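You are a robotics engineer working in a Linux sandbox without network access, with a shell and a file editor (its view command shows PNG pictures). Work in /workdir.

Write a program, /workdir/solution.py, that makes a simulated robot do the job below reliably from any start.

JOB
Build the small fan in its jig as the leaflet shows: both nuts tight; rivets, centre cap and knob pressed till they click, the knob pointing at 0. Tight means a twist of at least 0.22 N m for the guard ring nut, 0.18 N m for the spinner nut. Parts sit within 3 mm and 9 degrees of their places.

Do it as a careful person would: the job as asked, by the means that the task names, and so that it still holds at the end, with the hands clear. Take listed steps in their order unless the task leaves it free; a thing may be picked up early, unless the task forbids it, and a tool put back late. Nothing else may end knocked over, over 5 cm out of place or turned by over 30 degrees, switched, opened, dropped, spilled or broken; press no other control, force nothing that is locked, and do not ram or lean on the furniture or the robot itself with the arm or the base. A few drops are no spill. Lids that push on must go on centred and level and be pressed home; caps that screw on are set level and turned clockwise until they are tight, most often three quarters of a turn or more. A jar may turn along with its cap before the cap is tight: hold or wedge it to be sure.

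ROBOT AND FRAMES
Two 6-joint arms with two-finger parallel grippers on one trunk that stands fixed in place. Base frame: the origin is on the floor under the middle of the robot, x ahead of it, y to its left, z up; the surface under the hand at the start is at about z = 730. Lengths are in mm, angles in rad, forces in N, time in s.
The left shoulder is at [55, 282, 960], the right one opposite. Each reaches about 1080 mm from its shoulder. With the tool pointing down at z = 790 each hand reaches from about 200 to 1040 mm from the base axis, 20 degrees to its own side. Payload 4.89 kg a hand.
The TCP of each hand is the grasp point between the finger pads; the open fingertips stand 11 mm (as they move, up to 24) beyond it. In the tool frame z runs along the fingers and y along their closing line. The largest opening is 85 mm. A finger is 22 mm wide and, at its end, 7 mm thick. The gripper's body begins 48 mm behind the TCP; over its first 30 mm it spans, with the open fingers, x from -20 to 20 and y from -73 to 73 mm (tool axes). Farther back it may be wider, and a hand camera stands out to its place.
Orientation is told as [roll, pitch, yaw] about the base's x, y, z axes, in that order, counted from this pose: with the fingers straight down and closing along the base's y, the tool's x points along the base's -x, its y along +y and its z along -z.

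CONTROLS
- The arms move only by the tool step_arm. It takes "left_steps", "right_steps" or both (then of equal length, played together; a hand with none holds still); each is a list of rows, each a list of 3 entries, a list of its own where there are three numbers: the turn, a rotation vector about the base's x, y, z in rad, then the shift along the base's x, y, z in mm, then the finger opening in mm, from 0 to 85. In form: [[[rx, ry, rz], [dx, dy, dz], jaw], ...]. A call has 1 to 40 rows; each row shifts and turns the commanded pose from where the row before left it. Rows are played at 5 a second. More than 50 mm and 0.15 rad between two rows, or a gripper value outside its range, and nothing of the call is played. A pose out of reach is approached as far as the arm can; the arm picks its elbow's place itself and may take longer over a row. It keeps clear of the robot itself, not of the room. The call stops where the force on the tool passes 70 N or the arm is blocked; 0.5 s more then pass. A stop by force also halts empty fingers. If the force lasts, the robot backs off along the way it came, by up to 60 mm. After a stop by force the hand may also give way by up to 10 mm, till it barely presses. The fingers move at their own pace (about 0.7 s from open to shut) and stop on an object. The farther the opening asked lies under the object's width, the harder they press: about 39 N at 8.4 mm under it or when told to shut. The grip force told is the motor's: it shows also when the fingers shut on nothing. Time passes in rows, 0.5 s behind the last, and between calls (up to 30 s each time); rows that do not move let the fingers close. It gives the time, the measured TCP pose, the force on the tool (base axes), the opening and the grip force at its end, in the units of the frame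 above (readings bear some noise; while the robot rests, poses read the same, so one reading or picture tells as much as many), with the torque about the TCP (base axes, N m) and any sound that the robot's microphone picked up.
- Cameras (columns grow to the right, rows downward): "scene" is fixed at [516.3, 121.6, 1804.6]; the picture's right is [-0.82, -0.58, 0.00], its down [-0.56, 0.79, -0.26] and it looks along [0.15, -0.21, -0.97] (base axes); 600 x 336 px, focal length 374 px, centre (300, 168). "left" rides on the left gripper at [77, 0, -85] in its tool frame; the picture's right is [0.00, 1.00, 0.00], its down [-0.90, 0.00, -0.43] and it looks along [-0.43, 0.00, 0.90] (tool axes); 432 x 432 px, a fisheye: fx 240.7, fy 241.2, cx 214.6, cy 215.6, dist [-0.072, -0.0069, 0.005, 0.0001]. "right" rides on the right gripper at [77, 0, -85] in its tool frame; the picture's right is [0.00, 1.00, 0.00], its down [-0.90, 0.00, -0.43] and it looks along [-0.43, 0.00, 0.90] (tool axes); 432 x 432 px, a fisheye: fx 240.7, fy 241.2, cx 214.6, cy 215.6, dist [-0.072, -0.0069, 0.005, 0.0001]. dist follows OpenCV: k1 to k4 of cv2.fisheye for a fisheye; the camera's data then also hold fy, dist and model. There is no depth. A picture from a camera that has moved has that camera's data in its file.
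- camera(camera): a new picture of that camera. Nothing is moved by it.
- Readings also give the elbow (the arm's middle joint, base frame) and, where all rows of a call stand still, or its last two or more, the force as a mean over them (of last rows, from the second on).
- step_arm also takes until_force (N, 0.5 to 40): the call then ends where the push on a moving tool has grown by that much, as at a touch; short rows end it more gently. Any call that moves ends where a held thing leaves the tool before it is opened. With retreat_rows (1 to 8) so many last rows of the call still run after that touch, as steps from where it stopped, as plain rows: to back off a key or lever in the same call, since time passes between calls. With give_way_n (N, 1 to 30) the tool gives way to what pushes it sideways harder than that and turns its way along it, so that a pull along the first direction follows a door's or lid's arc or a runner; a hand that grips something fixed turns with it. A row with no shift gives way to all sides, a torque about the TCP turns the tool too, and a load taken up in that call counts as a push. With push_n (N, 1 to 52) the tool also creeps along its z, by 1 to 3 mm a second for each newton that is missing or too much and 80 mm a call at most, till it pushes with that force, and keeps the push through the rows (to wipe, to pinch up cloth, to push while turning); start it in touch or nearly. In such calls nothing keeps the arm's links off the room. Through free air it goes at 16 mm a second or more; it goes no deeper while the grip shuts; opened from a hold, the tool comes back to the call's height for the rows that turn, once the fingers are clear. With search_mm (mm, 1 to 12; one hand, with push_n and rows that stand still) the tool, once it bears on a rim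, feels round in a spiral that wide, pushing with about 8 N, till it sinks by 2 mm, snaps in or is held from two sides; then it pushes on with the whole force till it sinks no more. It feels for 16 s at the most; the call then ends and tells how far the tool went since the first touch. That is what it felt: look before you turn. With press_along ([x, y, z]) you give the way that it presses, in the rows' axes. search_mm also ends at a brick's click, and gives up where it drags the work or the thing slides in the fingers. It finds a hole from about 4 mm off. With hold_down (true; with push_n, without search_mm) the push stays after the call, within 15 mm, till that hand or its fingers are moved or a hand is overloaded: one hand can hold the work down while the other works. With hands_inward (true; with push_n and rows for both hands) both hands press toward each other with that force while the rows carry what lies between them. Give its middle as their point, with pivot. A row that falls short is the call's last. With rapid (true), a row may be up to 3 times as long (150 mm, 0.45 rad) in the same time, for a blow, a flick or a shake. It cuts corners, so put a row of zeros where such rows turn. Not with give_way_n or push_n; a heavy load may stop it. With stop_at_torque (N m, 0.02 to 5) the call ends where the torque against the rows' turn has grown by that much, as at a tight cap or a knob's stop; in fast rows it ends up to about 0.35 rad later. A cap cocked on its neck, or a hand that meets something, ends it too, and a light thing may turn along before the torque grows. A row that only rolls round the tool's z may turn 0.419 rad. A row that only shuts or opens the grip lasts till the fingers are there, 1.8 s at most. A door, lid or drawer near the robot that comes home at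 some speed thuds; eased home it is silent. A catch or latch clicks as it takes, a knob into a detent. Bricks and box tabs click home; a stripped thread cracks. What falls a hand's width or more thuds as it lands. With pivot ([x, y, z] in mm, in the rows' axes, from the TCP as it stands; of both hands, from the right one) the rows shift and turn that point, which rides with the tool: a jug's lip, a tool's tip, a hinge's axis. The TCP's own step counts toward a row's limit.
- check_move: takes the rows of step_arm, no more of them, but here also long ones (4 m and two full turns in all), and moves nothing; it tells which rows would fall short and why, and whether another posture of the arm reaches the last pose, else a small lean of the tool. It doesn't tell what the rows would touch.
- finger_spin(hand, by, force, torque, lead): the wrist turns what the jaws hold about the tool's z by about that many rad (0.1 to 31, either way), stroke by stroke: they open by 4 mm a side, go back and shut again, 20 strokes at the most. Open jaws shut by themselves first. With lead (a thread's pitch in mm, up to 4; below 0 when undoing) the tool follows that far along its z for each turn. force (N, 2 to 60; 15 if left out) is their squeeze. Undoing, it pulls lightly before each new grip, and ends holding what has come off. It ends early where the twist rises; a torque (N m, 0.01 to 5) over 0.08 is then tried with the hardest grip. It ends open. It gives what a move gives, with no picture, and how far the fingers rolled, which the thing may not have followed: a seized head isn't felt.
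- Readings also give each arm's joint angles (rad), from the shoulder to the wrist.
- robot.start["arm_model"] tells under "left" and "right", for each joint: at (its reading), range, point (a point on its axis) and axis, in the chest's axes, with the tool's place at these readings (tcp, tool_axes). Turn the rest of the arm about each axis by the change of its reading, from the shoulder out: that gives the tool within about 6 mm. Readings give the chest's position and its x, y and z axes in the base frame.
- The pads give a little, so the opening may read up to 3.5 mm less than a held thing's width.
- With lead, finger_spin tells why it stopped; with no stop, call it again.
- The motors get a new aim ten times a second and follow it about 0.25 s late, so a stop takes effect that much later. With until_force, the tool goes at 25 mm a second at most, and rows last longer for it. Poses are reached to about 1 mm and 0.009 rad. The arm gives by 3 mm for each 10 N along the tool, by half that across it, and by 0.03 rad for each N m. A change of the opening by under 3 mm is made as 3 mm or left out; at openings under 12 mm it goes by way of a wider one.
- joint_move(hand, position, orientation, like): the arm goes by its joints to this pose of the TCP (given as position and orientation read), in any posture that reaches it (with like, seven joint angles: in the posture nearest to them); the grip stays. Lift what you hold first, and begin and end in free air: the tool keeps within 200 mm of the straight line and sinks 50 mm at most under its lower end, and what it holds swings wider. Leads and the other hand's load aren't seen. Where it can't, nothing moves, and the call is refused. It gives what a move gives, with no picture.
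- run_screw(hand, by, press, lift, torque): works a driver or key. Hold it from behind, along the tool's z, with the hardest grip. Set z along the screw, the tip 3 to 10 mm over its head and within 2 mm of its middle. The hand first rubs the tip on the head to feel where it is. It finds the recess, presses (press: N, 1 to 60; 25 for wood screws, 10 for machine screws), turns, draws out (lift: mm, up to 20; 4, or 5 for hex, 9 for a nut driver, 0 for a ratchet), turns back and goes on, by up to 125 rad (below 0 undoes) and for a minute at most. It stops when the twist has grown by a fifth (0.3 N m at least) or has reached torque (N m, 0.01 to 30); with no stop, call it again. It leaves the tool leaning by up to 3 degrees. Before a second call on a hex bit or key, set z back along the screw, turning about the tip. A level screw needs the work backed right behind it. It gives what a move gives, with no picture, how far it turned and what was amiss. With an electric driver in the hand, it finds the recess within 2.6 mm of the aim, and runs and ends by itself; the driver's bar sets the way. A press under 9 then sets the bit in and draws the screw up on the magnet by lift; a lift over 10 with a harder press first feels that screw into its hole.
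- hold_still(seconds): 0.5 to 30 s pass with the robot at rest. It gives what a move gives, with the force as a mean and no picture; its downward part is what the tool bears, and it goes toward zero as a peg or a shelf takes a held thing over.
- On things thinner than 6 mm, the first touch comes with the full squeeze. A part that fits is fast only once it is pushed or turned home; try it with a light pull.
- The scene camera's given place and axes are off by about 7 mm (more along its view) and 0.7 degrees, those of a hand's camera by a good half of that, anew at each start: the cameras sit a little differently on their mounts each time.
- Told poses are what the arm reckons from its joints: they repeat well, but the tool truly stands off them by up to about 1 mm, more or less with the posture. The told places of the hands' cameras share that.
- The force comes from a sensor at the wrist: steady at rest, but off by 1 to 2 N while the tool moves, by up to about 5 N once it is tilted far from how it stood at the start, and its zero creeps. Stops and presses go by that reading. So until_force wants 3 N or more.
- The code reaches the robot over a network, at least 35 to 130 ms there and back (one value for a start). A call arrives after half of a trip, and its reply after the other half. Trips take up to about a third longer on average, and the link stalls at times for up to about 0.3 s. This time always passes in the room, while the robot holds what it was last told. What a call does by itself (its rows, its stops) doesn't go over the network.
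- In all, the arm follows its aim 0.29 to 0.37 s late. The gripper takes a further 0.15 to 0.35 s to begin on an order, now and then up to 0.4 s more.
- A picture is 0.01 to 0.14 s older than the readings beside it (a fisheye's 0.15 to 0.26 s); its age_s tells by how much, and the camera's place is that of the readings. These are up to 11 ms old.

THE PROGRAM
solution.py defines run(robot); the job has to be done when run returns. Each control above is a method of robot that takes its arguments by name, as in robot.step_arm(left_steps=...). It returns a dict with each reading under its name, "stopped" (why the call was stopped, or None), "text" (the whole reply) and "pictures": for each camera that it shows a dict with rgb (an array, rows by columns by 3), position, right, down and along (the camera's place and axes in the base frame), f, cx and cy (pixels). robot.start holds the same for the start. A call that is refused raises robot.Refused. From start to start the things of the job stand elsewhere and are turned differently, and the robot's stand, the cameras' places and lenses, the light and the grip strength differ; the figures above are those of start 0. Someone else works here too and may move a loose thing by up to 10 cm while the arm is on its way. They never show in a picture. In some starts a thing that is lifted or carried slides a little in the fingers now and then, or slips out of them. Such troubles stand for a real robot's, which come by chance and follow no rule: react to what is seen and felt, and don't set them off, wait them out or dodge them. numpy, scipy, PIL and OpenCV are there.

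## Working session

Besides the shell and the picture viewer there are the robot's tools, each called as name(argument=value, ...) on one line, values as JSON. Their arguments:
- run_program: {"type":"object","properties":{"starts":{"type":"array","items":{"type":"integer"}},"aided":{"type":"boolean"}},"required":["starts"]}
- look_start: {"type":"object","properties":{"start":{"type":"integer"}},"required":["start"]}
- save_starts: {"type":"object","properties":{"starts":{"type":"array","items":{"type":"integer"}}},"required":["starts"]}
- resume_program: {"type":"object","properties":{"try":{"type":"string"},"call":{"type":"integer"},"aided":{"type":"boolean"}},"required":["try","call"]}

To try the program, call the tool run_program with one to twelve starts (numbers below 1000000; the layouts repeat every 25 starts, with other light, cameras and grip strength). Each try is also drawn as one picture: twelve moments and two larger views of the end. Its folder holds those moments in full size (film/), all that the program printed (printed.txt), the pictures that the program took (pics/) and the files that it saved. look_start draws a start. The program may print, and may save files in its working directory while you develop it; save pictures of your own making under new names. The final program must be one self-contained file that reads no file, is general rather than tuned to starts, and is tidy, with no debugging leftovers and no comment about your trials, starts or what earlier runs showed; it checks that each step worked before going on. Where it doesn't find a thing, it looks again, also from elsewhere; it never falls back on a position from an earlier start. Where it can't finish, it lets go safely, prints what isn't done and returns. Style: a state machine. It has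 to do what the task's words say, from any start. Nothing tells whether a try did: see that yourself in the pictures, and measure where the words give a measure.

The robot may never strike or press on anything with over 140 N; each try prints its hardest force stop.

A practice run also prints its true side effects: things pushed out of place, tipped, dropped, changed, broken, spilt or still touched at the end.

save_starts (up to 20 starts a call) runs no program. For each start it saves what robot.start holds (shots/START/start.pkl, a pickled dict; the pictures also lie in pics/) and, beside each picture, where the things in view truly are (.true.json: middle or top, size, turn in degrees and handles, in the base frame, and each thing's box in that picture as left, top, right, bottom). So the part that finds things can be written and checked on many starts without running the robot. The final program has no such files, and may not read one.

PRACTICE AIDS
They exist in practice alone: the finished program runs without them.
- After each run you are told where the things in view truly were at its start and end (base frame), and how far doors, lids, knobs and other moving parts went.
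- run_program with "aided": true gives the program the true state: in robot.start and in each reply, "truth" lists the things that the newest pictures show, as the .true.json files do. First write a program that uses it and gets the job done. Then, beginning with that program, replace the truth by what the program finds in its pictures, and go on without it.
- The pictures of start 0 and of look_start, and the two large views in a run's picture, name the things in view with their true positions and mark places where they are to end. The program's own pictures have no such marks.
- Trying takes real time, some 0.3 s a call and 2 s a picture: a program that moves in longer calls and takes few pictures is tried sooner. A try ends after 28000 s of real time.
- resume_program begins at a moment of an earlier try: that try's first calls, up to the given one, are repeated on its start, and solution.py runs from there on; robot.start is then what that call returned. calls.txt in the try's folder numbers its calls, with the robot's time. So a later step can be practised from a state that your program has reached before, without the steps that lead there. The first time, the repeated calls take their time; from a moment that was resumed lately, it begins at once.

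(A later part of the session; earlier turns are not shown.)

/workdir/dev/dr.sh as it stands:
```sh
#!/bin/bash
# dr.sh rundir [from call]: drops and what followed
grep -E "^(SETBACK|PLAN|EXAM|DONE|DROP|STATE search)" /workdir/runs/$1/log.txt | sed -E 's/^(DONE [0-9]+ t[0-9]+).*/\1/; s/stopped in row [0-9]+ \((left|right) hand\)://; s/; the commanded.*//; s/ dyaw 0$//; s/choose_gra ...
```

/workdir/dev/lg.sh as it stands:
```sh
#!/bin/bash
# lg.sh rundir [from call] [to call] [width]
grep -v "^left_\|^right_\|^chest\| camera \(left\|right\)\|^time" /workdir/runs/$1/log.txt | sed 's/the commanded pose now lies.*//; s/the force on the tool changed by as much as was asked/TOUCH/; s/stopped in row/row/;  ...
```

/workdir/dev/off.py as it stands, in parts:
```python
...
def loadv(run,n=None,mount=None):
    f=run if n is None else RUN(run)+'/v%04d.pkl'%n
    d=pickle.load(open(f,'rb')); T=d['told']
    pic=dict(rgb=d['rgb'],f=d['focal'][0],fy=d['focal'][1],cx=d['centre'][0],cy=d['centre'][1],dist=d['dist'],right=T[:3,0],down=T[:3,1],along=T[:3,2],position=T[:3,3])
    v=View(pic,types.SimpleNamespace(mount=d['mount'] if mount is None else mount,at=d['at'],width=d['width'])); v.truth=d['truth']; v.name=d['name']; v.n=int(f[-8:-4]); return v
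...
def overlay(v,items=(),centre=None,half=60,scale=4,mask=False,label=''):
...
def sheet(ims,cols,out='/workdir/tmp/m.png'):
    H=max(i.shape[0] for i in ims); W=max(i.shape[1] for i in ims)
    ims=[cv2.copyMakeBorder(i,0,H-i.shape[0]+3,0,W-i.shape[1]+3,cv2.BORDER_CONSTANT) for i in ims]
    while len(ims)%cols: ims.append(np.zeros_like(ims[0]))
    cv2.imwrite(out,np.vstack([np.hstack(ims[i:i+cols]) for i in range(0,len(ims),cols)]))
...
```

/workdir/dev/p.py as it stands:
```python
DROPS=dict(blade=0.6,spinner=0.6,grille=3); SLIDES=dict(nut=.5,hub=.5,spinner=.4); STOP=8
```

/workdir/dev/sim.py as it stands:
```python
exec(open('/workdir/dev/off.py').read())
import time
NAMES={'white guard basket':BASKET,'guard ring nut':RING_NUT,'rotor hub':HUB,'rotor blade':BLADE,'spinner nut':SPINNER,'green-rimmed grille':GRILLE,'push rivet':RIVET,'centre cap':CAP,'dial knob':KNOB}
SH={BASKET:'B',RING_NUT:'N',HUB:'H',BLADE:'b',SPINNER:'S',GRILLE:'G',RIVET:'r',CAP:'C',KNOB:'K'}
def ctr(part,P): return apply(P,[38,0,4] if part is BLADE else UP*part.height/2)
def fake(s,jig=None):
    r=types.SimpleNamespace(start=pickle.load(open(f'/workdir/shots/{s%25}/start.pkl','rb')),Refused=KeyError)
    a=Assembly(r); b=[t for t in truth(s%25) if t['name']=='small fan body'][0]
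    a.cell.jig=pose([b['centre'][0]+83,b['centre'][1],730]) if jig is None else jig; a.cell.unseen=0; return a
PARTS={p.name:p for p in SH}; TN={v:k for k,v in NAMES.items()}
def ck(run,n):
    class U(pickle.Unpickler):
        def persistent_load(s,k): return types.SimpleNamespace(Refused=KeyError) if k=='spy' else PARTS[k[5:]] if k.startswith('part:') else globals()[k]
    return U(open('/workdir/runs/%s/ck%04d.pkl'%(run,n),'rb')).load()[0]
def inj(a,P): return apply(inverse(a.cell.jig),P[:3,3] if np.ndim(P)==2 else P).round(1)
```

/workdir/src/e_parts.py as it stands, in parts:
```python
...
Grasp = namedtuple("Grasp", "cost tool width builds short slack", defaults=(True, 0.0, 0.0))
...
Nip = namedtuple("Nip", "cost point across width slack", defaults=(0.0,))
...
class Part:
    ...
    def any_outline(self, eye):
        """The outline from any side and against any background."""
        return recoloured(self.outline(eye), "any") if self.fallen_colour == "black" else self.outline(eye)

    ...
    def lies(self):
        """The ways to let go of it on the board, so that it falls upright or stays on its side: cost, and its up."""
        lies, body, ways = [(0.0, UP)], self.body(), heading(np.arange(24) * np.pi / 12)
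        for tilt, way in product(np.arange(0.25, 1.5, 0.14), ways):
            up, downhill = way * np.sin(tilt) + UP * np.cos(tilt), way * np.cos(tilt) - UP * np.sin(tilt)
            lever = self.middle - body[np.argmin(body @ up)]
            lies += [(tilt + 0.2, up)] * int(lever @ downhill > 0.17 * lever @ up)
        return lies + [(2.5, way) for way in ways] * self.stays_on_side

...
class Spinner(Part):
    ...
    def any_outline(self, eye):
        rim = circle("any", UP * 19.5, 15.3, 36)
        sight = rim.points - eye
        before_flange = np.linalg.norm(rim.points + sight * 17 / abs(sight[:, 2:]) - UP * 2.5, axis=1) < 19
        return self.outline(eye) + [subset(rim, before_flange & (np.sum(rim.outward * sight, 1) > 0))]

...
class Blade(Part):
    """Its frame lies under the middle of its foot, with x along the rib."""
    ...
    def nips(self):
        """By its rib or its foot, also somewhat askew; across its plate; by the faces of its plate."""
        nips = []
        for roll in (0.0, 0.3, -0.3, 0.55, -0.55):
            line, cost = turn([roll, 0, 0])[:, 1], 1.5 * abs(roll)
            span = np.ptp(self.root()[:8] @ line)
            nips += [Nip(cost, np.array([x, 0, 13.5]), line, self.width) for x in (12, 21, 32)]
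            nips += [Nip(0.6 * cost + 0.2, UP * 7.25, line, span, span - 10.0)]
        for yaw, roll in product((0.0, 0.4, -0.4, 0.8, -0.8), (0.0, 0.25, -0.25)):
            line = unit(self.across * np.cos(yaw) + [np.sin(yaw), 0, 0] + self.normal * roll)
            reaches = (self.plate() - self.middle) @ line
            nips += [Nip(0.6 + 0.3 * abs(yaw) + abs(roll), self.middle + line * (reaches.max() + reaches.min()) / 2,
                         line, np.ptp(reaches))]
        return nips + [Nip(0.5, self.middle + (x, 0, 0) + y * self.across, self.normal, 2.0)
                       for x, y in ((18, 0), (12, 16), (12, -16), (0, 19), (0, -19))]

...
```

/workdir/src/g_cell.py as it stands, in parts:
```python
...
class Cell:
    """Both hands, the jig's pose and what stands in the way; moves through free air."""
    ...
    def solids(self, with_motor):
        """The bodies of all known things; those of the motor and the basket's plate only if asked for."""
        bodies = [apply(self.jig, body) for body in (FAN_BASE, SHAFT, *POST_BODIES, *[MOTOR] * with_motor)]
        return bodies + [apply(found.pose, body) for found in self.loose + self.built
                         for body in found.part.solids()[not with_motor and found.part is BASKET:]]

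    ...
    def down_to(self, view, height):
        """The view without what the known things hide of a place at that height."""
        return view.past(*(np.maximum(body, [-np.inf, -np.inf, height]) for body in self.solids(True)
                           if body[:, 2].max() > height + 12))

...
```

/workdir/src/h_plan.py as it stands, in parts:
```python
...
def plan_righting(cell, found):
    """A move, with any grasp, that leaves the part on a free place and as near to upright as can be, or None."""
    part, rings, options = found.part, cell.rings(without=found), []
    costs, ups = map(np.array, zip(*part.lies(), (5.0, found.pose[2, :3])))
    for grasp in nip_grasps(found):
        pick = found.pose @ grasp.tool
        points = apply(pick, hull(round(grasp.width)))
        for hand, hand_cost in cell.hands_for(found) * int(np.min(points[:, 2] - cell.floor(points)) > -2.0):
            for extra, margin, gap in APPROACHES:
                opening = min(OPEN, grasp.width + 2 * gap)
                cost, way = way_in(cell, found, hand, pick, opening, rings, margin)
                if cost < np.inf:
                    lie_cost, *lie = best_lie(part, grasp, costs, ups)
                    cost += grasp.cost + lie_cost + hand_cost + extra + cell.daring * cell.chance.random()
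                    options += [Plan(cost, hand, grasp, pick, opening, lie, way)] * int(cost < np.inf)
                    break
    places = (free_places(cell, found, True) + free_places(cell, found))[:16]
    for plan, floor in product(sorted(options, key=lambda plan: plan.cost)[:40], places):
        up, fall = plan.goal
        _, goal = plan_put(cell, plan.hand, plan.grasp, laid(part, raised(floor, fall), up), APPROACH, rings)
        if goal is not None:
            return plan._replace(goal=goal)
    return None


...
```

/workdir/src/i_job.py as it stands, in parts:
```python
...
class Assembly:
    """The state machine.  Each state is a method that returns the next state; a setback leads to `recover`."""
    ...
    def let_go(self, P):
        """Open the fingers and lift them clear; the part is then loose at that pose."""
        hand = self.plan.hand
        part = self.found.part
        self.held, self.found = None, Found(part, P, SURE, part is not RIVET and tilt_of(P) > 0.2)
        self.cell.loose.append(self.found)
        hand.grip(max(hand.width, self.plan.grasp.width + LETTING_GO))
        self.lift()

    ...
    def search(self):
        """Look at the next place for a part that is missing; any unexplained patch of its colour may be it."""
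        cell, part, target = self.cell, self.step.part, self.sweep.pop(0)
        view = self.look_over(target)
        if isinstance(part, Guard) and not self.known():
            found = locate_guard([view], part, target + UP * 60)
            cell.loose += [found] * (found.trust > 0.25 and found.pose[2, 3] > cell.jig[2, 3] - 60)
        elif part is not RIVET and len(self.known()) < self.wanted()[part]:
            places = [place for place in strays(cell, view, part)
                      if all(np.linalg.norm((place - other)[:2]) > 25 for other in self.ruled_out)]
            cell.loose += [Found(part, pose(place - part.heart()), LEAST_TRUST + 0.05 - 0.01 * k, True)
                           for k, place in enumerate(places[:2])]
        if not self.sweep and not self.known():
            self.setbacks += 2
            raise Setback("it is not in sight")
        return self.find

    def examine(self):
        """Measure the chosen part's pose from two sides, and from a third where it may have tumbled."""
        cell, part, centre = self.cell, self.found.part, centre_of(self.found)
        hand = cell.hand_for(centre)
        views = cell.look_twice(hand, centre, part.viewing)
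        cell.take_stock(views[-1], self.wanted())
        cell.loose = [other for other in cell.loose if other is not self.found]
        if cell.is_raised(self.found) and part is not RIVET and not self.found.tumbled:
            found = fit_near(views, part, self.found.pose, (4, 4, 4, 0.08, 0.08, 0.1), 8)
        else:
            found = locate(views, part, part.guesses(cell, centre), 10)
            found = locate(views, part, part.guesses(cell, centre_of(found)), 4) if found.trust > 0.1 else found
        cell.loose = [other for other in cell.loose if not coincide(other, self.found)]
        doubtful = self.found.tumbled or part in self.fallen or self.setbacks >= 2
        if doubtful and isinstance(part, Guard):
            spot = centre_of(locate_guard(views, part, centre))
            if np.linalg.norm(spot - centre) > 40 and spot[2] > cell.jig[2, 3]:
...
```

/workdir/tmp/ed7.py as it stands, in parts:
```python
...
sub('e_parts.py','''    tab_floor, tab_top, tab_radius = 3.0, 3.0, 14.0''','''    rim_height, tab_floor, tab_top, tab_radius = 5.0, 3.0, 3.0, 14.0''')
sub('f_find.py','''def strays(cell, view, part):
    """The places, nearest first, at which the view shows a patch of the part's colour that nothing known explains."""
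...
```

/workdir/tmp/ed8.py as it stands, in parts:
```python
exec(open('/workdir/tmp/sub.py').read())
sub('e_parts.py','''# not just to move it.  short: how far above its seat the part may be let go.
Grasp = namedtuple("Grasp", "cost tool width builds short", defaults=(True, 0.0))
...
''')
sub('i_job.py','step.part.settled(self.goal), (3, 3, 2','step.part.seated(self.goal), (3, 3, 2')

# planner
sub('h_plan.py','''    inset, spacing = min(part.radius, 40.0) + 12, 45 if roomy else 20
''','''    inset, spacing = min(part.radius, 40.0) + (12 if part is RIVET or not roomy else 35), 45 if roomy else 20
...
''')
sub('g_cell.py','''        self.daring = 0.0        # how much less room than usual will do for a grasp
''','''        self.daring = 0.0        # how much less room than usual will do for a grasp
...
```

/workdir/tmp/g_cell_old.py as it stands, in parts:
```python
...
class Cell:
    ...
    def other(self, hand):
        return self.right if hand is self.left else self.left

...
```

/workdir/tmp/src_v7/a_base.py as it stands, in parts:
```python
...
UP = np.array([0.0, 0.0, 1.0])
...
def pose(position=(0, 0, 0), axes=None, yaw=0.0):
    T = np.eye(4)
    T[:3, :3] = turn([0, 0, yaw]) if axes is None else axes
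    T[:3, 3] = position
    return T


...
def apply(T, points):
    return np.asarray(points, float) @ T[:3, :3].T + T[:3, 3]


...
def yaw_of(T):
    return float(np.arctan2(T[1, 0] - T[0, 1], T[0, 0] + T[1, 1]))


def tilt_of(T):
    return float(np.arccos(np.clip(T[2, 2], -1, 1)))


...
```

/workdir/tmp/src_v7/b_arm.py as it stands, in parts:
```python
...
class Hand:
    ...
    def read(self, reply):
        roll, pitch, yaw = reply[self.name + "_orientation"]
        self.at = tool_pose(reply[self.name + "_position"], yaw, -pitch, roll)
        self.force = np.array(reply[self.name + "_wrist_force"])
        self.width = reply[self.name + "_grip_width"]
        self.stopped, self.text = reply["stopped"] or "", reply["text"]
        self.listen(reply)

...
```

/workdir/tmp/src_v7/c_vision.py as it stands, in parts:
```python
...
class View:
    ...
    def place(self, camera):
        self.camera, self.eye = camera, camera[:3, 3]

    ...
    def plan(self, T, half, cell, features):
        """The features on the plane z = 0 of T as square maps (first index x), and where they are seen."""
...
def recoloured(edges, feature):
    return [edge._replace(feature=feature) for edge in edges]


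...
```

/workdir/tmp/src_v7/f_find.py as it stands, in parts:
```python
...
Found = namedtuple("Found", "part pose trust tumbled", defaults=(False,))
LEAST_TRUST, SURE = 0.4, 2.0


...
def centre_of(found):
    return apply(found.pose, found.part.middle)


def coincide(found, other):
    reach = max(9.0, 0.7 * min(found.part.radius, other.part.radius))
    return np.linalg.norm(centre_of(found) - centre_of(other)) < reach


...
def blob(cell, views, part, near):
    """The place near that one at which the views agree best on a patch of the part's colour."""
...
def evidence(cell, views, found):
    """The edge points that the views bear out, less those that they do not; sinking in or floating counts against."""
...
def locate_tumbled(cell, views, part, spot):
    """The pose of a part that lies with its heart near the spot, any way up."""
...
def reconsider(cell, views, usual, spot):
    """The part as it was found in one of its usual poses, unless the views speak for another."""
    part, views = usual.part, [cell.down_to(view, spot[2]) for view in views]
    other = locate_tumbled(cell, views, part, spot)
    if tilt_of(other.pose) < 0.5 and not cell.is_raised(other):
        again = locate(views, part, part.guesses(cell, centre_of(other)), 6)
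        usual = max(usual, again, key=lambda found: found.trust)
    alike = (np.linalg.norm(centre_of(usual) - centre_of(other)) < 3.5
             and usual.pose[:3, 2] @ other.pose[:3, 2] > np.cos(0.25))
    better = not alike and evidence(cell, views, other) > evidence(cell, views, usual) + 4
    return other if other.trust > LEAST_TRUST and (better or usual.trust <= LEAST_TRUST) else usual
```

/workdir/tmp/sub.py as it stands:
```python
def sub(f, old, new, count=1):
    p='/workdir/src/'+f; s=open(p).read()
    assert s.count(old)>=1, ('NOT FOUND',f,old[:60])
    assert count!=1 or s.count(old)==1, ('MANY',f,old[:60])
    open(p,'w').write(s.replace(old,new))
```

```bash
cd /workdir; cat > tmp/ed9.py <<'E'
exec(open('/workdir/tmp/sub.py').read())
sub('e_parts.py','product(np.arange(0.25, 1.5, 0.14), ways)','product(np.arange(0.3, 1.5, 0.08), ways)')
sub('e_parts.py','''            lies += [(tilt + 0.2, up)] * int(lever @ downhill > 0.17 * lever @ up)
''','''            overhang = np.arctan2(lever @ downhill, lever @ up)
            lies += [(tilt + 0.2 + 4 * max(0.0, 0.3 - overhang), up)] * int(overhang > 0.08)
''')
sub('e_parts.py','Nip(0.6 + 0.3 * abs(yaw)','Nip(0.9 + 0.3 * abs(yaw)')
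sub('i_job.py','tilt_of(P) > 0.2)','tilt_of(P) > 0.25)')
sub('h_plan.py','(5.0, found.pose[2, :3])','(5.5, found.pose[2, :3])')
E
python3 tmp/ed9.py; python3 tmp/t6.py 408 414 401 402@264; cat tmp/t4.py; ./dev/lg.sh 030_start415 279 300 100 | grep "STATE\|EXAM"; ls runs/030_start415/v02[89]*.pkl | tr '\n' ' '
```

```text
start401 245 blade [-122. -145.   18.] t150 | sb 0 r c3.6 w58/72 lean 25 71 board t58 [-116. -150.   40.] fall 0   1s
start402 264 blade [-162.  -79.   23.] t173 | sb 0 r c3.7 w10/14 lean 51 80 board t54 [ -97. -152.   32.] fall 1   3s
start404 414 blade [-39. -25.  99.] t146 NO PLAN 4s
start408 238 spinner [-58. 142.  21.] t179 | sb 0 l c4.2 w42/56 lean 50 71 board t58 [-79. 196.  39.] fall 6   8s
start408 260 spinner [-74. 167.  20.] t180 | sb 0 l c4.0 w42/56 lean 50 71 board t58 [-79. 196.  38.] fall 5   5s
start414 214 blade [ -50. -129.   17.] t150 | sb 3 r c4.3 w16/30 lean 38 80 board t49 [-133.  129.   36.] fall 0 U  1s
start414 225 blade [-156. -249.   17.] t29 | sb 0 r c0.7 w3/17 lean 12 17 board t0 [-55. 211.  18.] fall 0   1s
start414 289 blade [-190.   78.   20.] t178 | sb 0 l c3.9 w58/72 lean 38 81 board t63 [-59. 206.  57.] fall 0   1s
start414 311 blade [-199.  141.   19.] t178 | sb 0 l c3.7 w58/72 lean 38 81 board t63 [-59. 206.  57.] fall 0   1s
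start414 810 blade [-202.  123.   18.] t150 | sb 0 l c3.5 w60/74 lean 38 69 board t49 [-62. 194.  38.] fall 0   1s
start414 846 blade [-198.  108.   18.] t150 | sb 0 l c3.5 w60/74 lean 38 69 board t49 [-62. 194.  38.] fall 0   1s
start414 864 blade [-192.   93.   17.] t150 | sb 0 l c3.6 w58/72 lean 25 72 board t58 [-55. 202.  40.] fall 0   1s
exec(open('/workdir/dev/sim.py').read())
import re
from multiprocessing import Pool
cases=[]
for d in sorted(glob.glob('/workdir/runs/024*')):
    for l in open(d+'/log.txt'):
        g=re.match(r'DROP (.*) row.*tilt (\d+) yaw (\S+) views \[(\d+), (\d+)\]',l)
        if g and (d[-3:],g[4])!=('110','158'): cases.append((d,g[1],int(g[2]),float(g[3]),[int(g[4]),int(g[5])]))
R='/workdir/runs/025_start'
cases+=[(R+'130','guard ring nut',3,0,[100,102,104]),(R+'134','basket',26,0,[77,79]),(R+'134','basket',26,0,[81,83,85]),(R+'135','guard ring nut',90,0,[113,115,117]),(R+'135','guard ring nut',90,0,[120,122,124])]
try: exec(open('/workdir/tmp/more_cases.py').read())
except FileNotFoundError: pass
cases=[c for c in cases if SH[PARTS[c[1]]] in sys.argv[1] and re.search(sys.argv[2] if len(sys.argv)>2 and sys.argv[2]!='all' else '.',c[0])]
def one(k):
    d,name,tilt,yaw,ns=cases[k]; V=[loadv(d,n) for n in ns]; n=ns[0]; part=PARTS[name]; rng=np.random.default_rng(n)
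    t=min([t for t in V[-1].truth if t['name']==TN[part]],key=lambda t:abs(t['tilt']-tilt)+abs(t['yaw']-yaw)); tilt=t['tilt']; c=np.array(t['centre'],float)
    cks=[int(f[-8:-4]) for f in glob.glob(d+'/ck*.pkl')]
    globals()['Dropper']=Assembly; a=ck(d.split('/')[-1],max(x for x in cks if x<=n)); cell=a.cell
    cell.loose=[f for f in cell.loose if f is not a.found and not f.tumbled and np.linalg.norm(centre_of(f)-c)>15 and (f.part is not part or part is BLADE)]
    near=c+heading(np.radians(yaw))*15*(part is BLADE)+rng.normal(0,8,3)-UP*25*(part is BASKET)
    t0=time.time(); spot=blob(cell,V,part,near); usual=locate(V[:2],part,part.guesses(cell,near),10); usual=locate(V[:2],part,part.guesses(cell,centre_of(usual)),4) if usual.trust>0.1 else usual
    f=reconsider(cell,V,usual,spot); o=locate_tumbled(cell,[cell.down_to(v,spot[2]) for v in V],part,spot)
    def desc(f):
        e=(ctr(part,f.pose)-c); tt=np.degrees(tilt_of(f.pose)); dt=abs(tt-tilt) if part is not RING_NUT else min(abs(tt-tilt),abs(180-tt-tilt))
        bad=dt>12 or np.abs(e).max()>(3.5 if part is not BLADE else 5)
        return bad,'%s%.2f t%.0f e%.0f'%('!'*int(bad),f.trust,tt,np.abs(e).max())
    (b1,s1),(b2,s2)=desc(f),desc(o)
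    s='%s/%d %s t%d: %s%s | %s u%.2f spot %.0f'%(d[-3:],n,SH[part],tilt,'T'*f.tumbled,s1,s2,usual.trust,np.linalg.norm(spot-apply(o.pose,part.heart())))
    h=200 if isinstance(part,Guard) else 64 if part is BLADE else 48
    return s,[overlay(v,[(part.any_side,o.pose)],c,h,140/h,label='%s t%d'%(d[-3:],tilt)) for v in V[-2:]],b1 or f.trust<=0.4,b2
with Pool(2) as p: R=p.map(one,range(len(cases)),1)
for s,_,b1,b2 in R:
    if b1 or b2 or len(sys.argv)>2: print('BAD'*int(b1),s)
print(len(R),'cases; bad',sum(r[2] for r in R),'other bad',sum(r[3] for r in R))
if any(r[2] for r in R): sheet([i for r in R if r[2] for i in r[1]][:16],4)
STATE find n 281 t743
STATE search n 281 t743
STATE find n 284 t747
STATE examine n 284 t747
EXAM find 0.45 T n 292 blade@[-66.2, -28.0, 99.7] t0 err[-18.8, 8.3, -13.1] truetilt 26 dyaw 27
STATE find n 292 t764
STATE examine n 292 t764
EXAM find 0.44 T n 300 blade@[-35.4, -18.5, 93.1] t0 err[12.0, 17.7, -19.7] truetilt 26 dyaw 27
STATE find n 300 t801
STATE search n 300 t801
runs/030_start415/v0284.pkl runs/030_start415/v0286.pkl runs/030_start415/v0288.pkl runs/030_start415/v0290.pkl runs/030_start415/v0292.pkl runs/030_start415/v0294.pkl runs/030_start415/v0296.pkl runs/030_start415/v0298.pkl 
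```

```bash
cd /workdir; cat > tmp/t9.py <<'E'
"""t9.py run ck v1 v2 v3 v4: tumbled fit as in examine"""
exec(open('/workdir/dev/sim.py').read())
d='/workdir/runs/'+sys.argv[1]; a=ck(sys.argv[1],int(sys.argv[2])); V=[loadv(d,int(n)) for n in sys.argv[3:]]; cell=a.cell; f=a.found; part=f.part
cell.loose=[o for o in cell.loose if not coincide(o,f)]
c0=centre_of(f); t=min([t for t in V[-1].truth if t['name']==TN[part]],key=lambda t:np.linalg.norm(t['centre']-c0) + 100*any(np.linalg.norm(t['centre']-ctr(b.part,b.pose))<6 for b in cell.built)); c=np.array(t['centre'],float)
spot=blob(cell,V,part,blob(cell,V[:2],part,c0)); print('truth',inj(a,c),t['tilt'],t['yaw'],'spot',inj(a,spot))
W=[cell.down_to(v,spot[2],part) if 'part' in Cell.down_to.__code__.co_varnames else cell.down_to(v,spot[2]) for v in V]
o=locate_tumbled(cell,W,part,spot); print('%.2f'%o.trust,inj(a,ctr(part,o.pose)),np.degrees(tilt_of(o.pose)).round(),np.degrees(yaw_of(o.pose)).round())
sheet([overlay(v,[(part.any_side,o.pose)],c,90,2,mask=True) for v in W],4)
E
python3 tmp/t9.py 030_start415 284 286 288 290 292
```

```text
truth [-47.3 -36.3 112.8] 26 -27.0 spot [-63.2 -28.   90.4]
0.27 [-40.7 -28.9 104.4] 121.0 -130.0
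```

View /workdir/tmp/m.png

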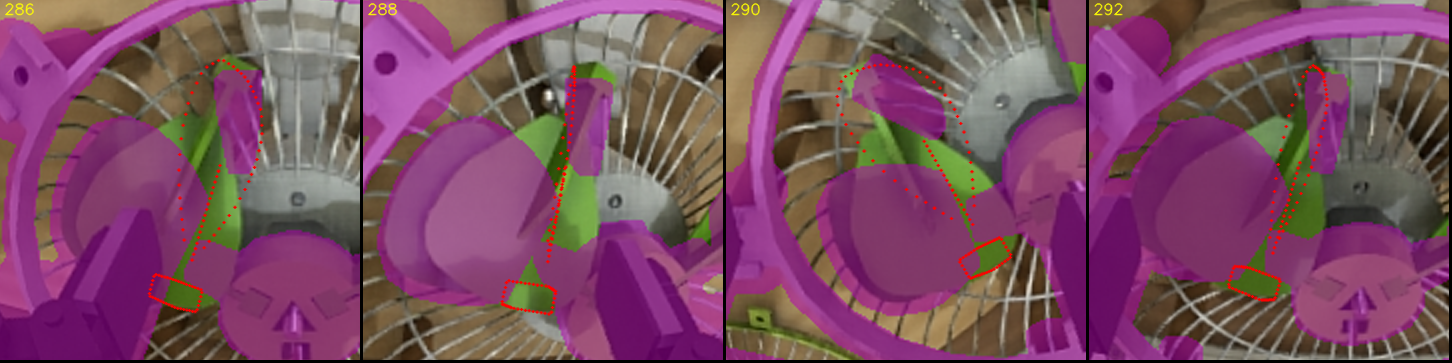

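```bash
cd /workdir; python3 - <<'E'
exec(open('/workdir/tmp/sub.py').read())
sub('g_cell.py','''        return bodies + [apply(found.pose, body) for found in self.loose + self.built
                         for body''','''        return bodies + [apply(found.pose, body) for found in self.loose + self.built if not is_guess(found)
                         for body''')
sub('f_find.py','''LEAST_TRUST, SURE = 0.4, 2.0
''','''LEAST_TRUST, GUESS, SURE = 0.4, 0.45, 2.0


def is_guess(found):
    """Whether only a patch of colour has been seen of it."""
    return found.tumbled and found.trust <= GUESS
''')
sub('i_job.py','LEAST_TRUST + 0.05 - 0.01 * k','GUESS - 0.01 * k')
sub('i_job.py','''        cell.loose = [other for other in cell.loose
                      if not coincide(found, other) and not (other.tumbled and other.trust <= LEAST_TRUST + 0.05)]
''','''        cell.loose = [other for other in cell.loose if not coincide(found, other) and not is_guess(other)]
''')
E
cat >> tmp/t9.py <<'E'
for dz in (0,12,24):
  for feat in ('green','any'):
    s=spot+UP*dz; W=[cell.down_to(v,s[2]) for v in V]
    if feat=='any': part.any_outline=lambda eye:recoloured(Blade.any_outline(part,eye),'any')
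    else: part.__dict__.pop('any_outline',None)
    o=locate_tumbled(cell,W,part,s); print(dz,feat,'%.2f'%o.trust,inj(a,ctr(part,o.pose)),np.degrees(tilt_of(o.pose)).round(),np.degrees(yaw_of(o.pose)).round(),'ev %.0f'%evidence(cell,W,o))
sheet([overlay(v,[(part.any_side,o.pose)],c,90,2,mask=True) for v in W],4)
E
python3 tmp/t9.py 030_start415 284 286 288 290 292
```

```text
truth [-47.3 -36.3 112.8] 26 -27.0 spot [-47.2 -28.  105.4]
0.28 [-17.2 -34.4  84.5] 99.0 -179.0
0 green 0.28 [-17.2 -34.4  84.5] 99.0 -179.0 ev -21
0 any 0.14 [-61.7 -31.3 104.4] 41.0 85.0 ev -20
12 green 0.73 [-47.7 -36.9 112.8] 27.0 -31.0 ev 65
12 any 0.39 [-27.8 -34.3 125.8] 163.0 -129.0 ev -13
24 green 0.71 [-47.6 -36.9 112.8] 27.0 -31.0 ev 62
24 any 0.32 [-35.2 -27.1 136. ] 129.0 -130.0 ev -18
```

View /workdir/tmp/m.png

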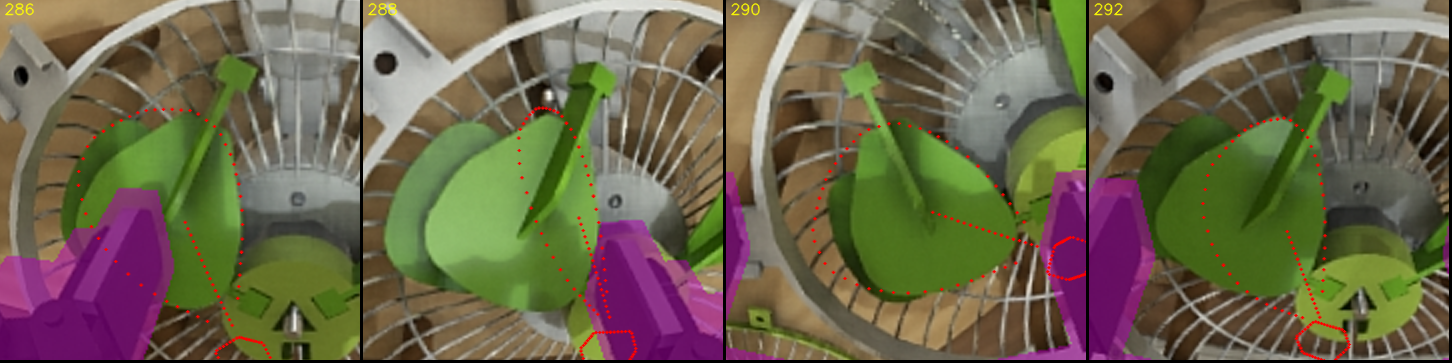

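```bash
cd /workdir; python3 - <<'E'
exec(open('/workdir/tmp/sub.py').read())
sub('f_find.py','''    part, views = usual.part, [cell.down_to(view, spot[2]) for view in views]
    other = locate_tumbled(cell, views, part, spot)
''','''    def attempt(place):
        unhidden = [cell.down_to(view, place[2]) for view in views]
        return locate_tumbled(cell, unhidden, part, place), unhidden

    part = usual.part
    attempts = [attempt(spot)]
    if attempts[0][0].trust < 0.6:       # it may lie on top of what was thought to hide it
        attempts.append(attempt(spot + UP * 15))
    other, views = max(attempts, key=lambda result: result[0].trust)
''')
E
cat > dev/r.py <<'E'

Cell.chance=np.random.default_rng(0); Assembly.stirred=False
_r2=Assembly.run
def _run(self,state=None):
    self.__dict__['injected2']={k:99 for k in range(20)}; self.setbacks=0.0; self.cell.blocked=[]; self.stop_at=len(self.cell.built)+MORE
    if self.plan: self.plan=self.plan._replace(grasp=Grasp(*self.plan.grasp))
    return _r2(self,state)
Assembly.run=_run
_a2=Assembly.accept
def accept(self):
    r=_a2(self); return self.finish if len(self.cell.built)>=self.stop_at else r
Assembly.accept=accept
MOST_SETBACKS=5; MORE=1
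E
cat > dev/res.sh <<'E'
#!/bin/bash
# res.sh run call state [more]: build for a resume
cd /workdir; echo "RESUME=('$1',$2,'$3'); MORE=${4:-1}" > dev/p.py; ./build.sh dev/r.py dev/p.py
E
chmod +x dev/res.sh; ./dev/res.sh 030_start414 289 examine 2
```

```text
built 2712 lines
```

resume_program(try="030_start414", call=289, aided=true)

```text
start 414: the program ran to its end; ended at 1087 s after 85 calls; force stops 0; side effects: none; picture: runs/032_start414/film.png
truly, at the start (base frame, mm): white guard basket middle [785.0, 243.0, 764.0], turned -170.0 degrees; rotor hub middle [567.0, 165.0, 748.0], turned 163.0 degrees; rotor blade middle [594.0, -114.0, 752.0], turned 0.0 degrees; rotor blade middle [594.0, -192.0, 752.0], turned 0.0 degrees; rotor blade middle [594.0, -270.0, 752.0], turned 0.0 degrees; green-rimmed grille middle [768.0, -278.0, 760.0], turned -90.0 degrees; guard ring nut middle [565.0, 94.0, 746.0], turned -74.0 degrees; spinner nut middle [598.0, 237.0, 749.0], turned -90.0 degrees; push rivet middle [573.0, -343.0, 753.0], turned -90.0 degrees; push rivet middle [618.0, -343.0, 753.0], turned -90.0 degrees; push rivet middle [570.0, -419.0, 742.0], turned -59.0 degrees; push rivet middle [618.0, -386.0, 753.0], turned -90.0 degrees; centre cap middle [598.0, 357.0, 747.0], turned -90.0 degrees; dial knob middle [598.0, 297.0, 747.0], turned -65.0 degrees; small fan body middle [684.0, -8.0, 800.0], turned -90.0 degrees; fan jig board middle [713.0, -8.0, 792.0], turned -90.0 degrees
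truly, at the end (base frame, mm): white guard basket middle [769.0, -9.0, 839.0], turned -179.0 degrees; rotor hub middle [769.0, -9.0, 844.0], turned 149.0 degrees; rotor blade middle [821.0, -11.0, 839.0], turned -1.0 degrees; rotor blade middle [704.0, -133.0, 748.0], turned -8.0 degrees; rotor blade middle [666.0, 51.0, 748.0], turned 164.0 degrees; green-rimmed grille middle [768.0, -278.0, 760.0], turned -90.0 degrees; guard ring nut middle [769.0, -9.0, 824.0], turned -71.0 degrees; spinner nut middle [598.0, 237.0, 749.0], turned -90.0 degrees; push rivet middle [573.0, -343.0, 753.0], turned -90.0 degrees; push rivet middle [618.0, -343.0, 753.0], turned -90.0 degrees; push rivet middle [570.0, -419.0, 742.0], turned -59.0 degrees; push rivet middle [618.0, -386.0, 753.0], turned -90.0 degrees; centre cap middle [598.0, 357.0, 747.0], turned -90.0 degrees; dial knob middle [598.0, 297.0, 747.0], turned -65.0 degrees
blade: the fingers are 32.0 mm apart, not on the part
blade: the left hand was held up: stopped in row 6 (left hand): the held thing left the tool; the commanded pose is now the measured one
blade: no grasp fits
blade: no grasp fits
blade: no grasp fits
Not done: blade, blade, spinner nut, grille, rivet, rivet, rivet, rivet, centre cap, knob
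```

```bash
cd /workdir; ./dev/dr.sh 032_start414; ./dev/lg.sh 032_start414 0 345 170 | grep -v "^STATE\|off aim" | sed -n 6,60p | grep -v "j85 ->" ; ls runs/032_start414/v*.pkl | sed 's/.*v0//; s/.pkl//' | tr '\n' ' '
```

```text
EXAM 0.70 T n 297 blade@[-174.9,80.2,19.9] t178 err[-0.1,-0.8,0.3] truetilt 180 dyaw -41
PLAN left cost 3.88 w 58 open 72 pick 38/-13 put 81/-3 board tilt 63 [-90,209,14]
SETBACK pick 303 the fingers are 32.0 mm apart,not on the part
EXAM 0.67 T n 315 blade@[-164.4,80,20.4] t177 err[0.4,-1,0.7] truetilt 180 dyaw -9
PLAN left cost 4.19 w 10 open 24 pick 50/32 put 62/22 board tilt 68 [-76,199,25]
SETBACK lay_down 323 the left hand was held up:  the held thing left the tool
STATE search n 326 t878
EXAM find 0.45 T n 338 blade@[-101.8,-129.7,14.2] t0 err[-36.7,-5.5,-3.4] truetilt 146 dyaw 8
EXAM 0.70 T n 347 blade@[-102.3,58.1,17.9] t153 err[0.5,-1.8,0.3] truetilt 146 dyaw -8
SETBACK choose_grasp 347 no grasp fits
EXAM 0.86 T n 359 blade@[-64.2,-126.6,18.8] t150 err[0.9,-2.4,1.2] truetilt 146 dyaw -11
SETBACK choose_grasp 359 no grasp fits
EXAM 0.86 T n 370 blade@[-64.3,-126.7,18.8] t150 err[0.8,-2.6,1.2] truetilt 146 dyaw -12
SETBACK choose_grasp 370 no grasp fits
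PLAN left cost 3.88 w 58 open 72 pick 38/-13 put 81/-3 board tilt 63 [-90.0, 209.0, 14.0]
#298 t802 L  1r d[0.0, 0.0, 0.0] j72 -> 561.3,66.4,807.7 o -0.002,-0.3,0.112 F -0.4,-1.1,0.8 T 0.14,0.02,0.09 w 73.2/0 
#299 t805 L  14r d[9.1, 5.6, -22.3] j72 -> 570.3,72.1,785.7 o 0,-0.658,-0.592 F -0.2,-1.8,0.6 T 0.22,0.07,0.17 w 73.2/0 
FIT close_in [300] share 0.68 [1.05, -0.09, 1.25, -0.01, -0.03, 0.02]
FIT close_in [300] share 0.65 [0.59, 0.0, 2.09, -0.0, -0.03, 0.01]
#301 t807 L  4r d[1.1, -1.0, -10.2] j72 -> 571.3,70.8,775.5 o 0.009,-0.686,-0.581 F 0.2,-2.3,-0.1 T 0.25,0.09,0.2 w 73.2/0 
#302 t809 L  8r d[0.1, 0.2, -14.0] j72 {'until_force': 5.0}-> 571.7,70.9,761.5 o 0.009,-0.686,-0.581 F -0.4,-2,1 T 0.25,0.06,0.21 w 73.2/0 
#303 t812 L  1r d[0.0, 0.0, 0.0] j0 -> 569.5,70,773.6 o 0.037,-0.703,-0.595 F -8.9,-5.6,29 T 0.78,-0.43,0.33 w 32/44 
SETBACK pick 303 the fingers are 32.0 mm apart, not on the part
#304 t813 L  4r d[0.0, 0.0, 0.0] j0 -> 570.5,70.5,773.8 o 0.038,-0.705,-0.597 F -6.2,-4.7,28 T 0.79,-0.47,0.32 w 32/44 
#305 t816 L  1r d[0.0, 0.0, 0.0] j72 -> 568.7,71.3,778.4 o 0.054,-0.71,-0.604 F 0.4,-2.2,0.5 T 0.23,0.14,0.19 w 72.8/0 
#306 t818 L  7r d[0.0, 0.0, 26.0] j72 -> 571.8,71.4,787.1 o 0.004,-0.69,-0.571 F -0.1,-2.5,-0.5 T 0.22,0.01,0.21 w 72.8/0 
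#307 t822 L  15r d[30.2, 39.2, 36.5] j72 -> 601.7,110.5,824 o 0.005,0.3,0.005 F -0.6,0,0.2 T 0.02,-0.13,-0.04 w 72.8/0 
EXAM choose_grasp 0.67 T n 315 blade@[-164.4, 80.0, 20.4] t177 err[0.4, -1.0, 0.7] truetilt 180 dyaw -9
PLAN left cost 4.19 w 10 open 24 pick 50/32 put 62/22 board tilt 68 [-76.0, 199.0, 25.0]
#316 t859 L  1r d[0.0, 0.0, 0.0] j24 -> 568.1,66,809 o 0.002,-0.302,0.087 F -0.8,-0.5,0.8 T 0.08,-0.04,0.07 w 24/0 
#317 t864 L  20r d[61.6, 12.2, -18.6] j24 -> 629.6,78.6,790 o -0.073,-0.878,0.276 F 0,-1,1.6 T 0.08,0.26,0.15 w 24/0 
FIT close_in [318] share 0.54 [-0.09, 0.35, -0.11, -0.03, -0.0, 0.0]
FIT close_in [318] share 0.51 [-0.66, -0.13, 0.57, 0.02, 0.01, -0.01]
#319 t866 L  4r d[-0.1, 0.5, -10.1] j24 -> 629.6,78.5,780 o -0.101,-0.874,0.295 F 0.2,-1.6,0.9 T 0.14,0.23,0.21 w 24/0 
#320 t868 L  7r d[0.2, -0.8, -13.9] j24 {'until_force': 5.0}-> 629.7,78.3,765.9 o -0.101,-0.874,0.297 F -0.2,-0.3,2.1 T -0.02,0.32,0.07 w 24/0 
#321 t869 L  1r d[0.0, 0.0, 0.0] j0 -> 629.7,78.5,766 o -0.113,-0.872,0.305 F 0.6,-0.5,2.4 T 0.08,0.36,0.11 w 10/47 
#322 t872 L  8r d[0.0, 0.0, 32.0] j0 -> 629.4,78.5,798.3 o -0.113,-0.872,0.305 F -0.1,-1,0.3 T 0.11,0.14,0.12 w 10/47 
#323 t873 L  28r d[73.5, 122.6, -17.7] j0 -> 639,94.2,897.6 o -0.283,-0.632,0.419 F -0.3,-1.8,0.2 T 0.2,0.05,0.21 w 0/37 row 6: the held thing left the tool; the commande
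SETBACK lay_down 323 the left hand was held up: row 6: the held thing left the tool; the commanded pose is now the measured one
#324 t875 L  4r d[0.0, 0.0, 0.0] j0 -> 639,94.3,897.6 o -0.285,-0.632,0.419 F -0.6,-1.6,0.2 T 0.18,0.03,0.19 w 0/37 
#325 t876 L  1r d[0.0, 0.0, 0.0] j0 -> 639,94.3,897.6 o -0.285,-0.632,0.419 F -0.6,-1.7,0.4 T 0.2,0.05,0.21 w 0/37 
#326 t878 L  7r d[0.0, 0.0, 26.0] j0 -> 639.6,94.2,923.4 o -0.285,-0.632,0.419 F -0.2,-1,0.7 T 0.12,0.12,0.14 w 0/37 
#327 t881 L  13r d[-34.0, -12.0, -0.1] j0 -> 604.9,82.5,923.9 o -0.005,0.304,-0.003 F -0.4,0,0.3 T 0.02,-0.15,-0.05 w 0/37 
EXAM find 0.45 T n 338 blade@[-101.8, -129.7, 14.2] t0 err[-36.7, -5.5, -3.4] truetilt 146 dyaw 8
291 293 295 297 300 309 311 313 315 318 329 332 334 336 338 341 343 345 347 353 355 357 359 364 366 368 370 
```

```bash
cd /workdir; for s in 324 313; do grep -n "SETBACK\|STATE recover\|STATE carry" runs/029_start$s/log.txt | tail -n +7 | head -6 | cut -c1-130; done; grep -l "grille.*held thing" runs/02*/printed.txt
```

```text
358:STATE carry n 224 t544
436:STATE carry n 281 t696
438:SETBACK carry 282 the right hand was held up: stopped in row 16 (right hand): the held thing left the tool; the commanded pose
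439:STATE recover n 282 t700
523:SETBACK search 335 it is not in sight
524:STATE recover n 335 t845
293:STATE carry n 191 t470
337:STATE carry n 213 t510
382:STATE carry n 236 t562
460:STATE carry n 295 t737
462:SETBACK carry 296 the right hand was held up: stopped in row 15 (right hand): the held thing left the tool; the commanded pose
463:STATE recover n 296 t740
runs/029_start313/printed.txt
runs/029_start322/printed.txt
runs/029_start324/printed.txt
```

```bash
cd /workdir; ./dev/res.sh 029_start324 282 recover 1
```

```text
built 2712 lines
```

resume_program(try="029_start324", call=282, aided=true)

```text
start 324: the program ran to its end; ended at 752 s after 27 calls; force stops 0; side effects: none; picture: runs/033_start324/film.png
truly, at the start (base frame, mm): white guard basket middle [892.0, 310.0, 764.0], turned 108.0 degrees; rotor hub middle [698.0, 117.0, 748.0], turned -90.0 degrees; rotor blade middle [694.0, -164.0, 752.0], turned 0.0 degrees; rotor blade middle [694.0, -242.0, 752.0], turned 0.0 degrees; rotor blade middle [694.0, -320.0, 752.0], turned 0.0 degrees; green-rimmed grille middle [868.0, -328.0, 760.0], turned -90.0 degrees; guard ring nut middle [698.0, 42.0, 746.0], turned -90.0 degrees; spinner nut middle [677.0, 181.0, 749.0], turned 111.0 degrees; push rivet middle [633.0, -375.0, 737.0], turned 162.0 degrees; push rivet middle [718.0, -393.0, 753.0], turned -90.0 degrees; push rivet middle [673.0, -436.0, 753.0], turned -90.0 degrees; push rivet middle [718.0, -436.0, 753.0], turned -90.0 degrees; centre cap middle [665.0, 352.0, 744.0], turned 17.0 degrees; dial knob middle [698.0, 247.0, 747.0], turned -65.0 degrees
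truly, at the end (base frame, mm): white guard basket middle [869.0, -58.0, 839.0], turned 1.0 degrees; rotor hub middle [868.0, -58.0, 844.0], turned -89.0 degrees; rotor blade middle [920.0, -58.0, 841.0], turned 1.0 degrees; rotor blade middle [842.0, -13.0, 841.0], turned 121.0 degrees; rotor blade middle [842.0, -104.0, 841.0], turned -119.0 degrees; green-rimmed grille middle [868.0, -58.0, 879.0], turned -89.0 degrees; guard ring nut middle [868.0, -59.0, 824.0], turned -37.0 degrees; spinner nut middle [868.0, -59.0, 863.0], turned 78.0 degrees; push rivet middle [633.0, -375.0, 737.0], turned 162.0 degrees; push rivet middle [718.0, -393.0, 753.0], turned -90.0 degrees; push rivet middle [673.0, -436.0, 753.0], turned -90.0 degrees; push rivet middle [718.0, -436.0, 753.0], turned -90.0 degrees; centre cap middle [665.0, 352.0, 744.0], turned 17.0 degrees; dial knob middle [698.0, 247.0, 747.0], turned -65.0 degrees
Not done: rivet, rivet, rivet, rivet, centre cap, knob
```

```bash
cd /workdir; ./dev/dr.sh 033_start324; ./dev/res.sh 029_start313 296 recover 1
```

```text
EXAM 0.73 T n 290 grille@[1.6,-21.9,155.4] t0 err[0.9,-0.4,0.6] truetilt 0
PLAN right cost 0.14 w 40 open 54 pick 2/7 put 3/0 seat tilt 0 [1,0,128]
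DONE 7 t746
built 2712 lines
```

resume_program(try="029_start313", call=296, aided=true)

```text
start 313: the program crashed; ended at 766 s after 14 calls; force stops 0; side effects: none; picture: runs/034_start313/film.png
truly, at the start (base frame, mm): white guard basket middle [824.0, 228.0, 764.0], turned 95.0 degrees; rotor hub middle [610.0, 178.0, 748.0], turned 117.0 degrees; rotor blade middle [644.0, -114.0, 752.0], turned 0.0 degrees; rotor blade middle [644.0, -192.0, 752.0], turned 0.0 degrees; rotor blade middle [644.0, -270.0, 752.0], turned 0.0 degrees; green-rimmed grille middle [834.0, -329.0, 760.0], turned -80.0 degrees; guard ring nut middle [594.0, 95.0, 746.0], turned -144.0 degrees; spinner nut middle [605.0, 252.0, 749.0], turned -87.0 degrees; push rivet middle [623.0, -343.0, 753.0], turned -90.0 degrees; push rivet middle [668.0, -343.0, 753.0], turned -90.0 degrees; push rivet middle [620.0, -442.0, 737.0], turned -85.0 degrees; push rivet middle [668.0, -386.0, 753.0], turned -90.0 degrees; centre cap middle [671.0, 401.0, 745.0], turned 149.0 degrees; dial knob middle [583.0, 316.0, 744.0], turned 103.0 degrees; small fan body middle [734.0, -8.0, 800.0], turned -90.0 degrees; fan jig board middle [763.0, -8.0, 792.0], turned -90.0 degrees
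truly, at the end (base frame, mm): white guard basket middle [818.0, -6.0, 839.0], turned 92.0 degrees; rotor hub middle [818.0, -7.0, 844.0], turned 151.0 degrees; rotor blade middle [792.0, -52.0, 841.0], turned -118.0 degrees; rotor blade middle [792.0, 39.0, 841.0], turned 122.0 degrees; rotor blade middle [871.0, -6.0, 841.0], turned 2.0 degrees; green-rimmed grille middle [823.0, -122.0, 845.0], turned -86.0 degrees; guard ring nut middle [818.0, -6.0, 824.0], turned -157.0 degrees; spinner nut middle [818.0, -6.0, 863.0], turned -111.0 degrees; push rivet middle [623.0, -343.0, 753.0], turned -90.0 degrees; push rivet middle [668.0, -343.0, 753.0], turned -90.0 degrees; push rivet middle [620.0, -442.0, 737.0], turned -85.0 degrees; push rivet middle [668.0, -386.0, 753.0], turned -90.0 degrees; centre cap middle [671.0, 402.0, 744.0], turned 149.0 degrees; dial knob middle [583.0, 316.0, 743.0], turned 103.0 degrees; small fan body middle [734.0, -8.0, 800.0], turned -89.0 degrees; fan jig board middle [763.0, -8.0, 792.0], turned -90.0 degrees
Traceback (most recent call last):
  File "solution.py", line 2696, in run
    if RESUME: a=restore(robot,*RESUME[:2]); a.run(getattr(a,RESUME[2]))
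                                             ~~~~~^^^^^^^^^^^^^^^^^^^^^^
  File "solution.py", line 2705, in _run
    return _r2(self,state)
  File "solution.py", line 2051, in run
    state = state()
  File "solution.py", line 2671, in g
    try: r=f(self,*A,**K)
           ~^^^^^^^^^^^^^
  File "solution.py", line 2204, in search
    cell.loose += [found] * (found.trust > 0.25 and found.pose[2, 3] > cell.jig[2, 3] - 60)
                  ~~~~~~~~^~~~~~~~~~~~~~~~~~~~~~~~~~~~~~~~~~~~~~~~~~~~~~~~~~~~~~~~~~~~~~~~~
TypeError: can't multiply sequence by non-int of type 'numpy.bool'
```

```bash
cd /workdir; ./dev/dr.sh 034_start313
```

```text
EXAM find 0.50 T n 308 grille@[3.3,-44.8,141.5] t0 err[-1.3,70.5,26.2] truetilt 62 dyaw -0
STATE search n 308 t761
```

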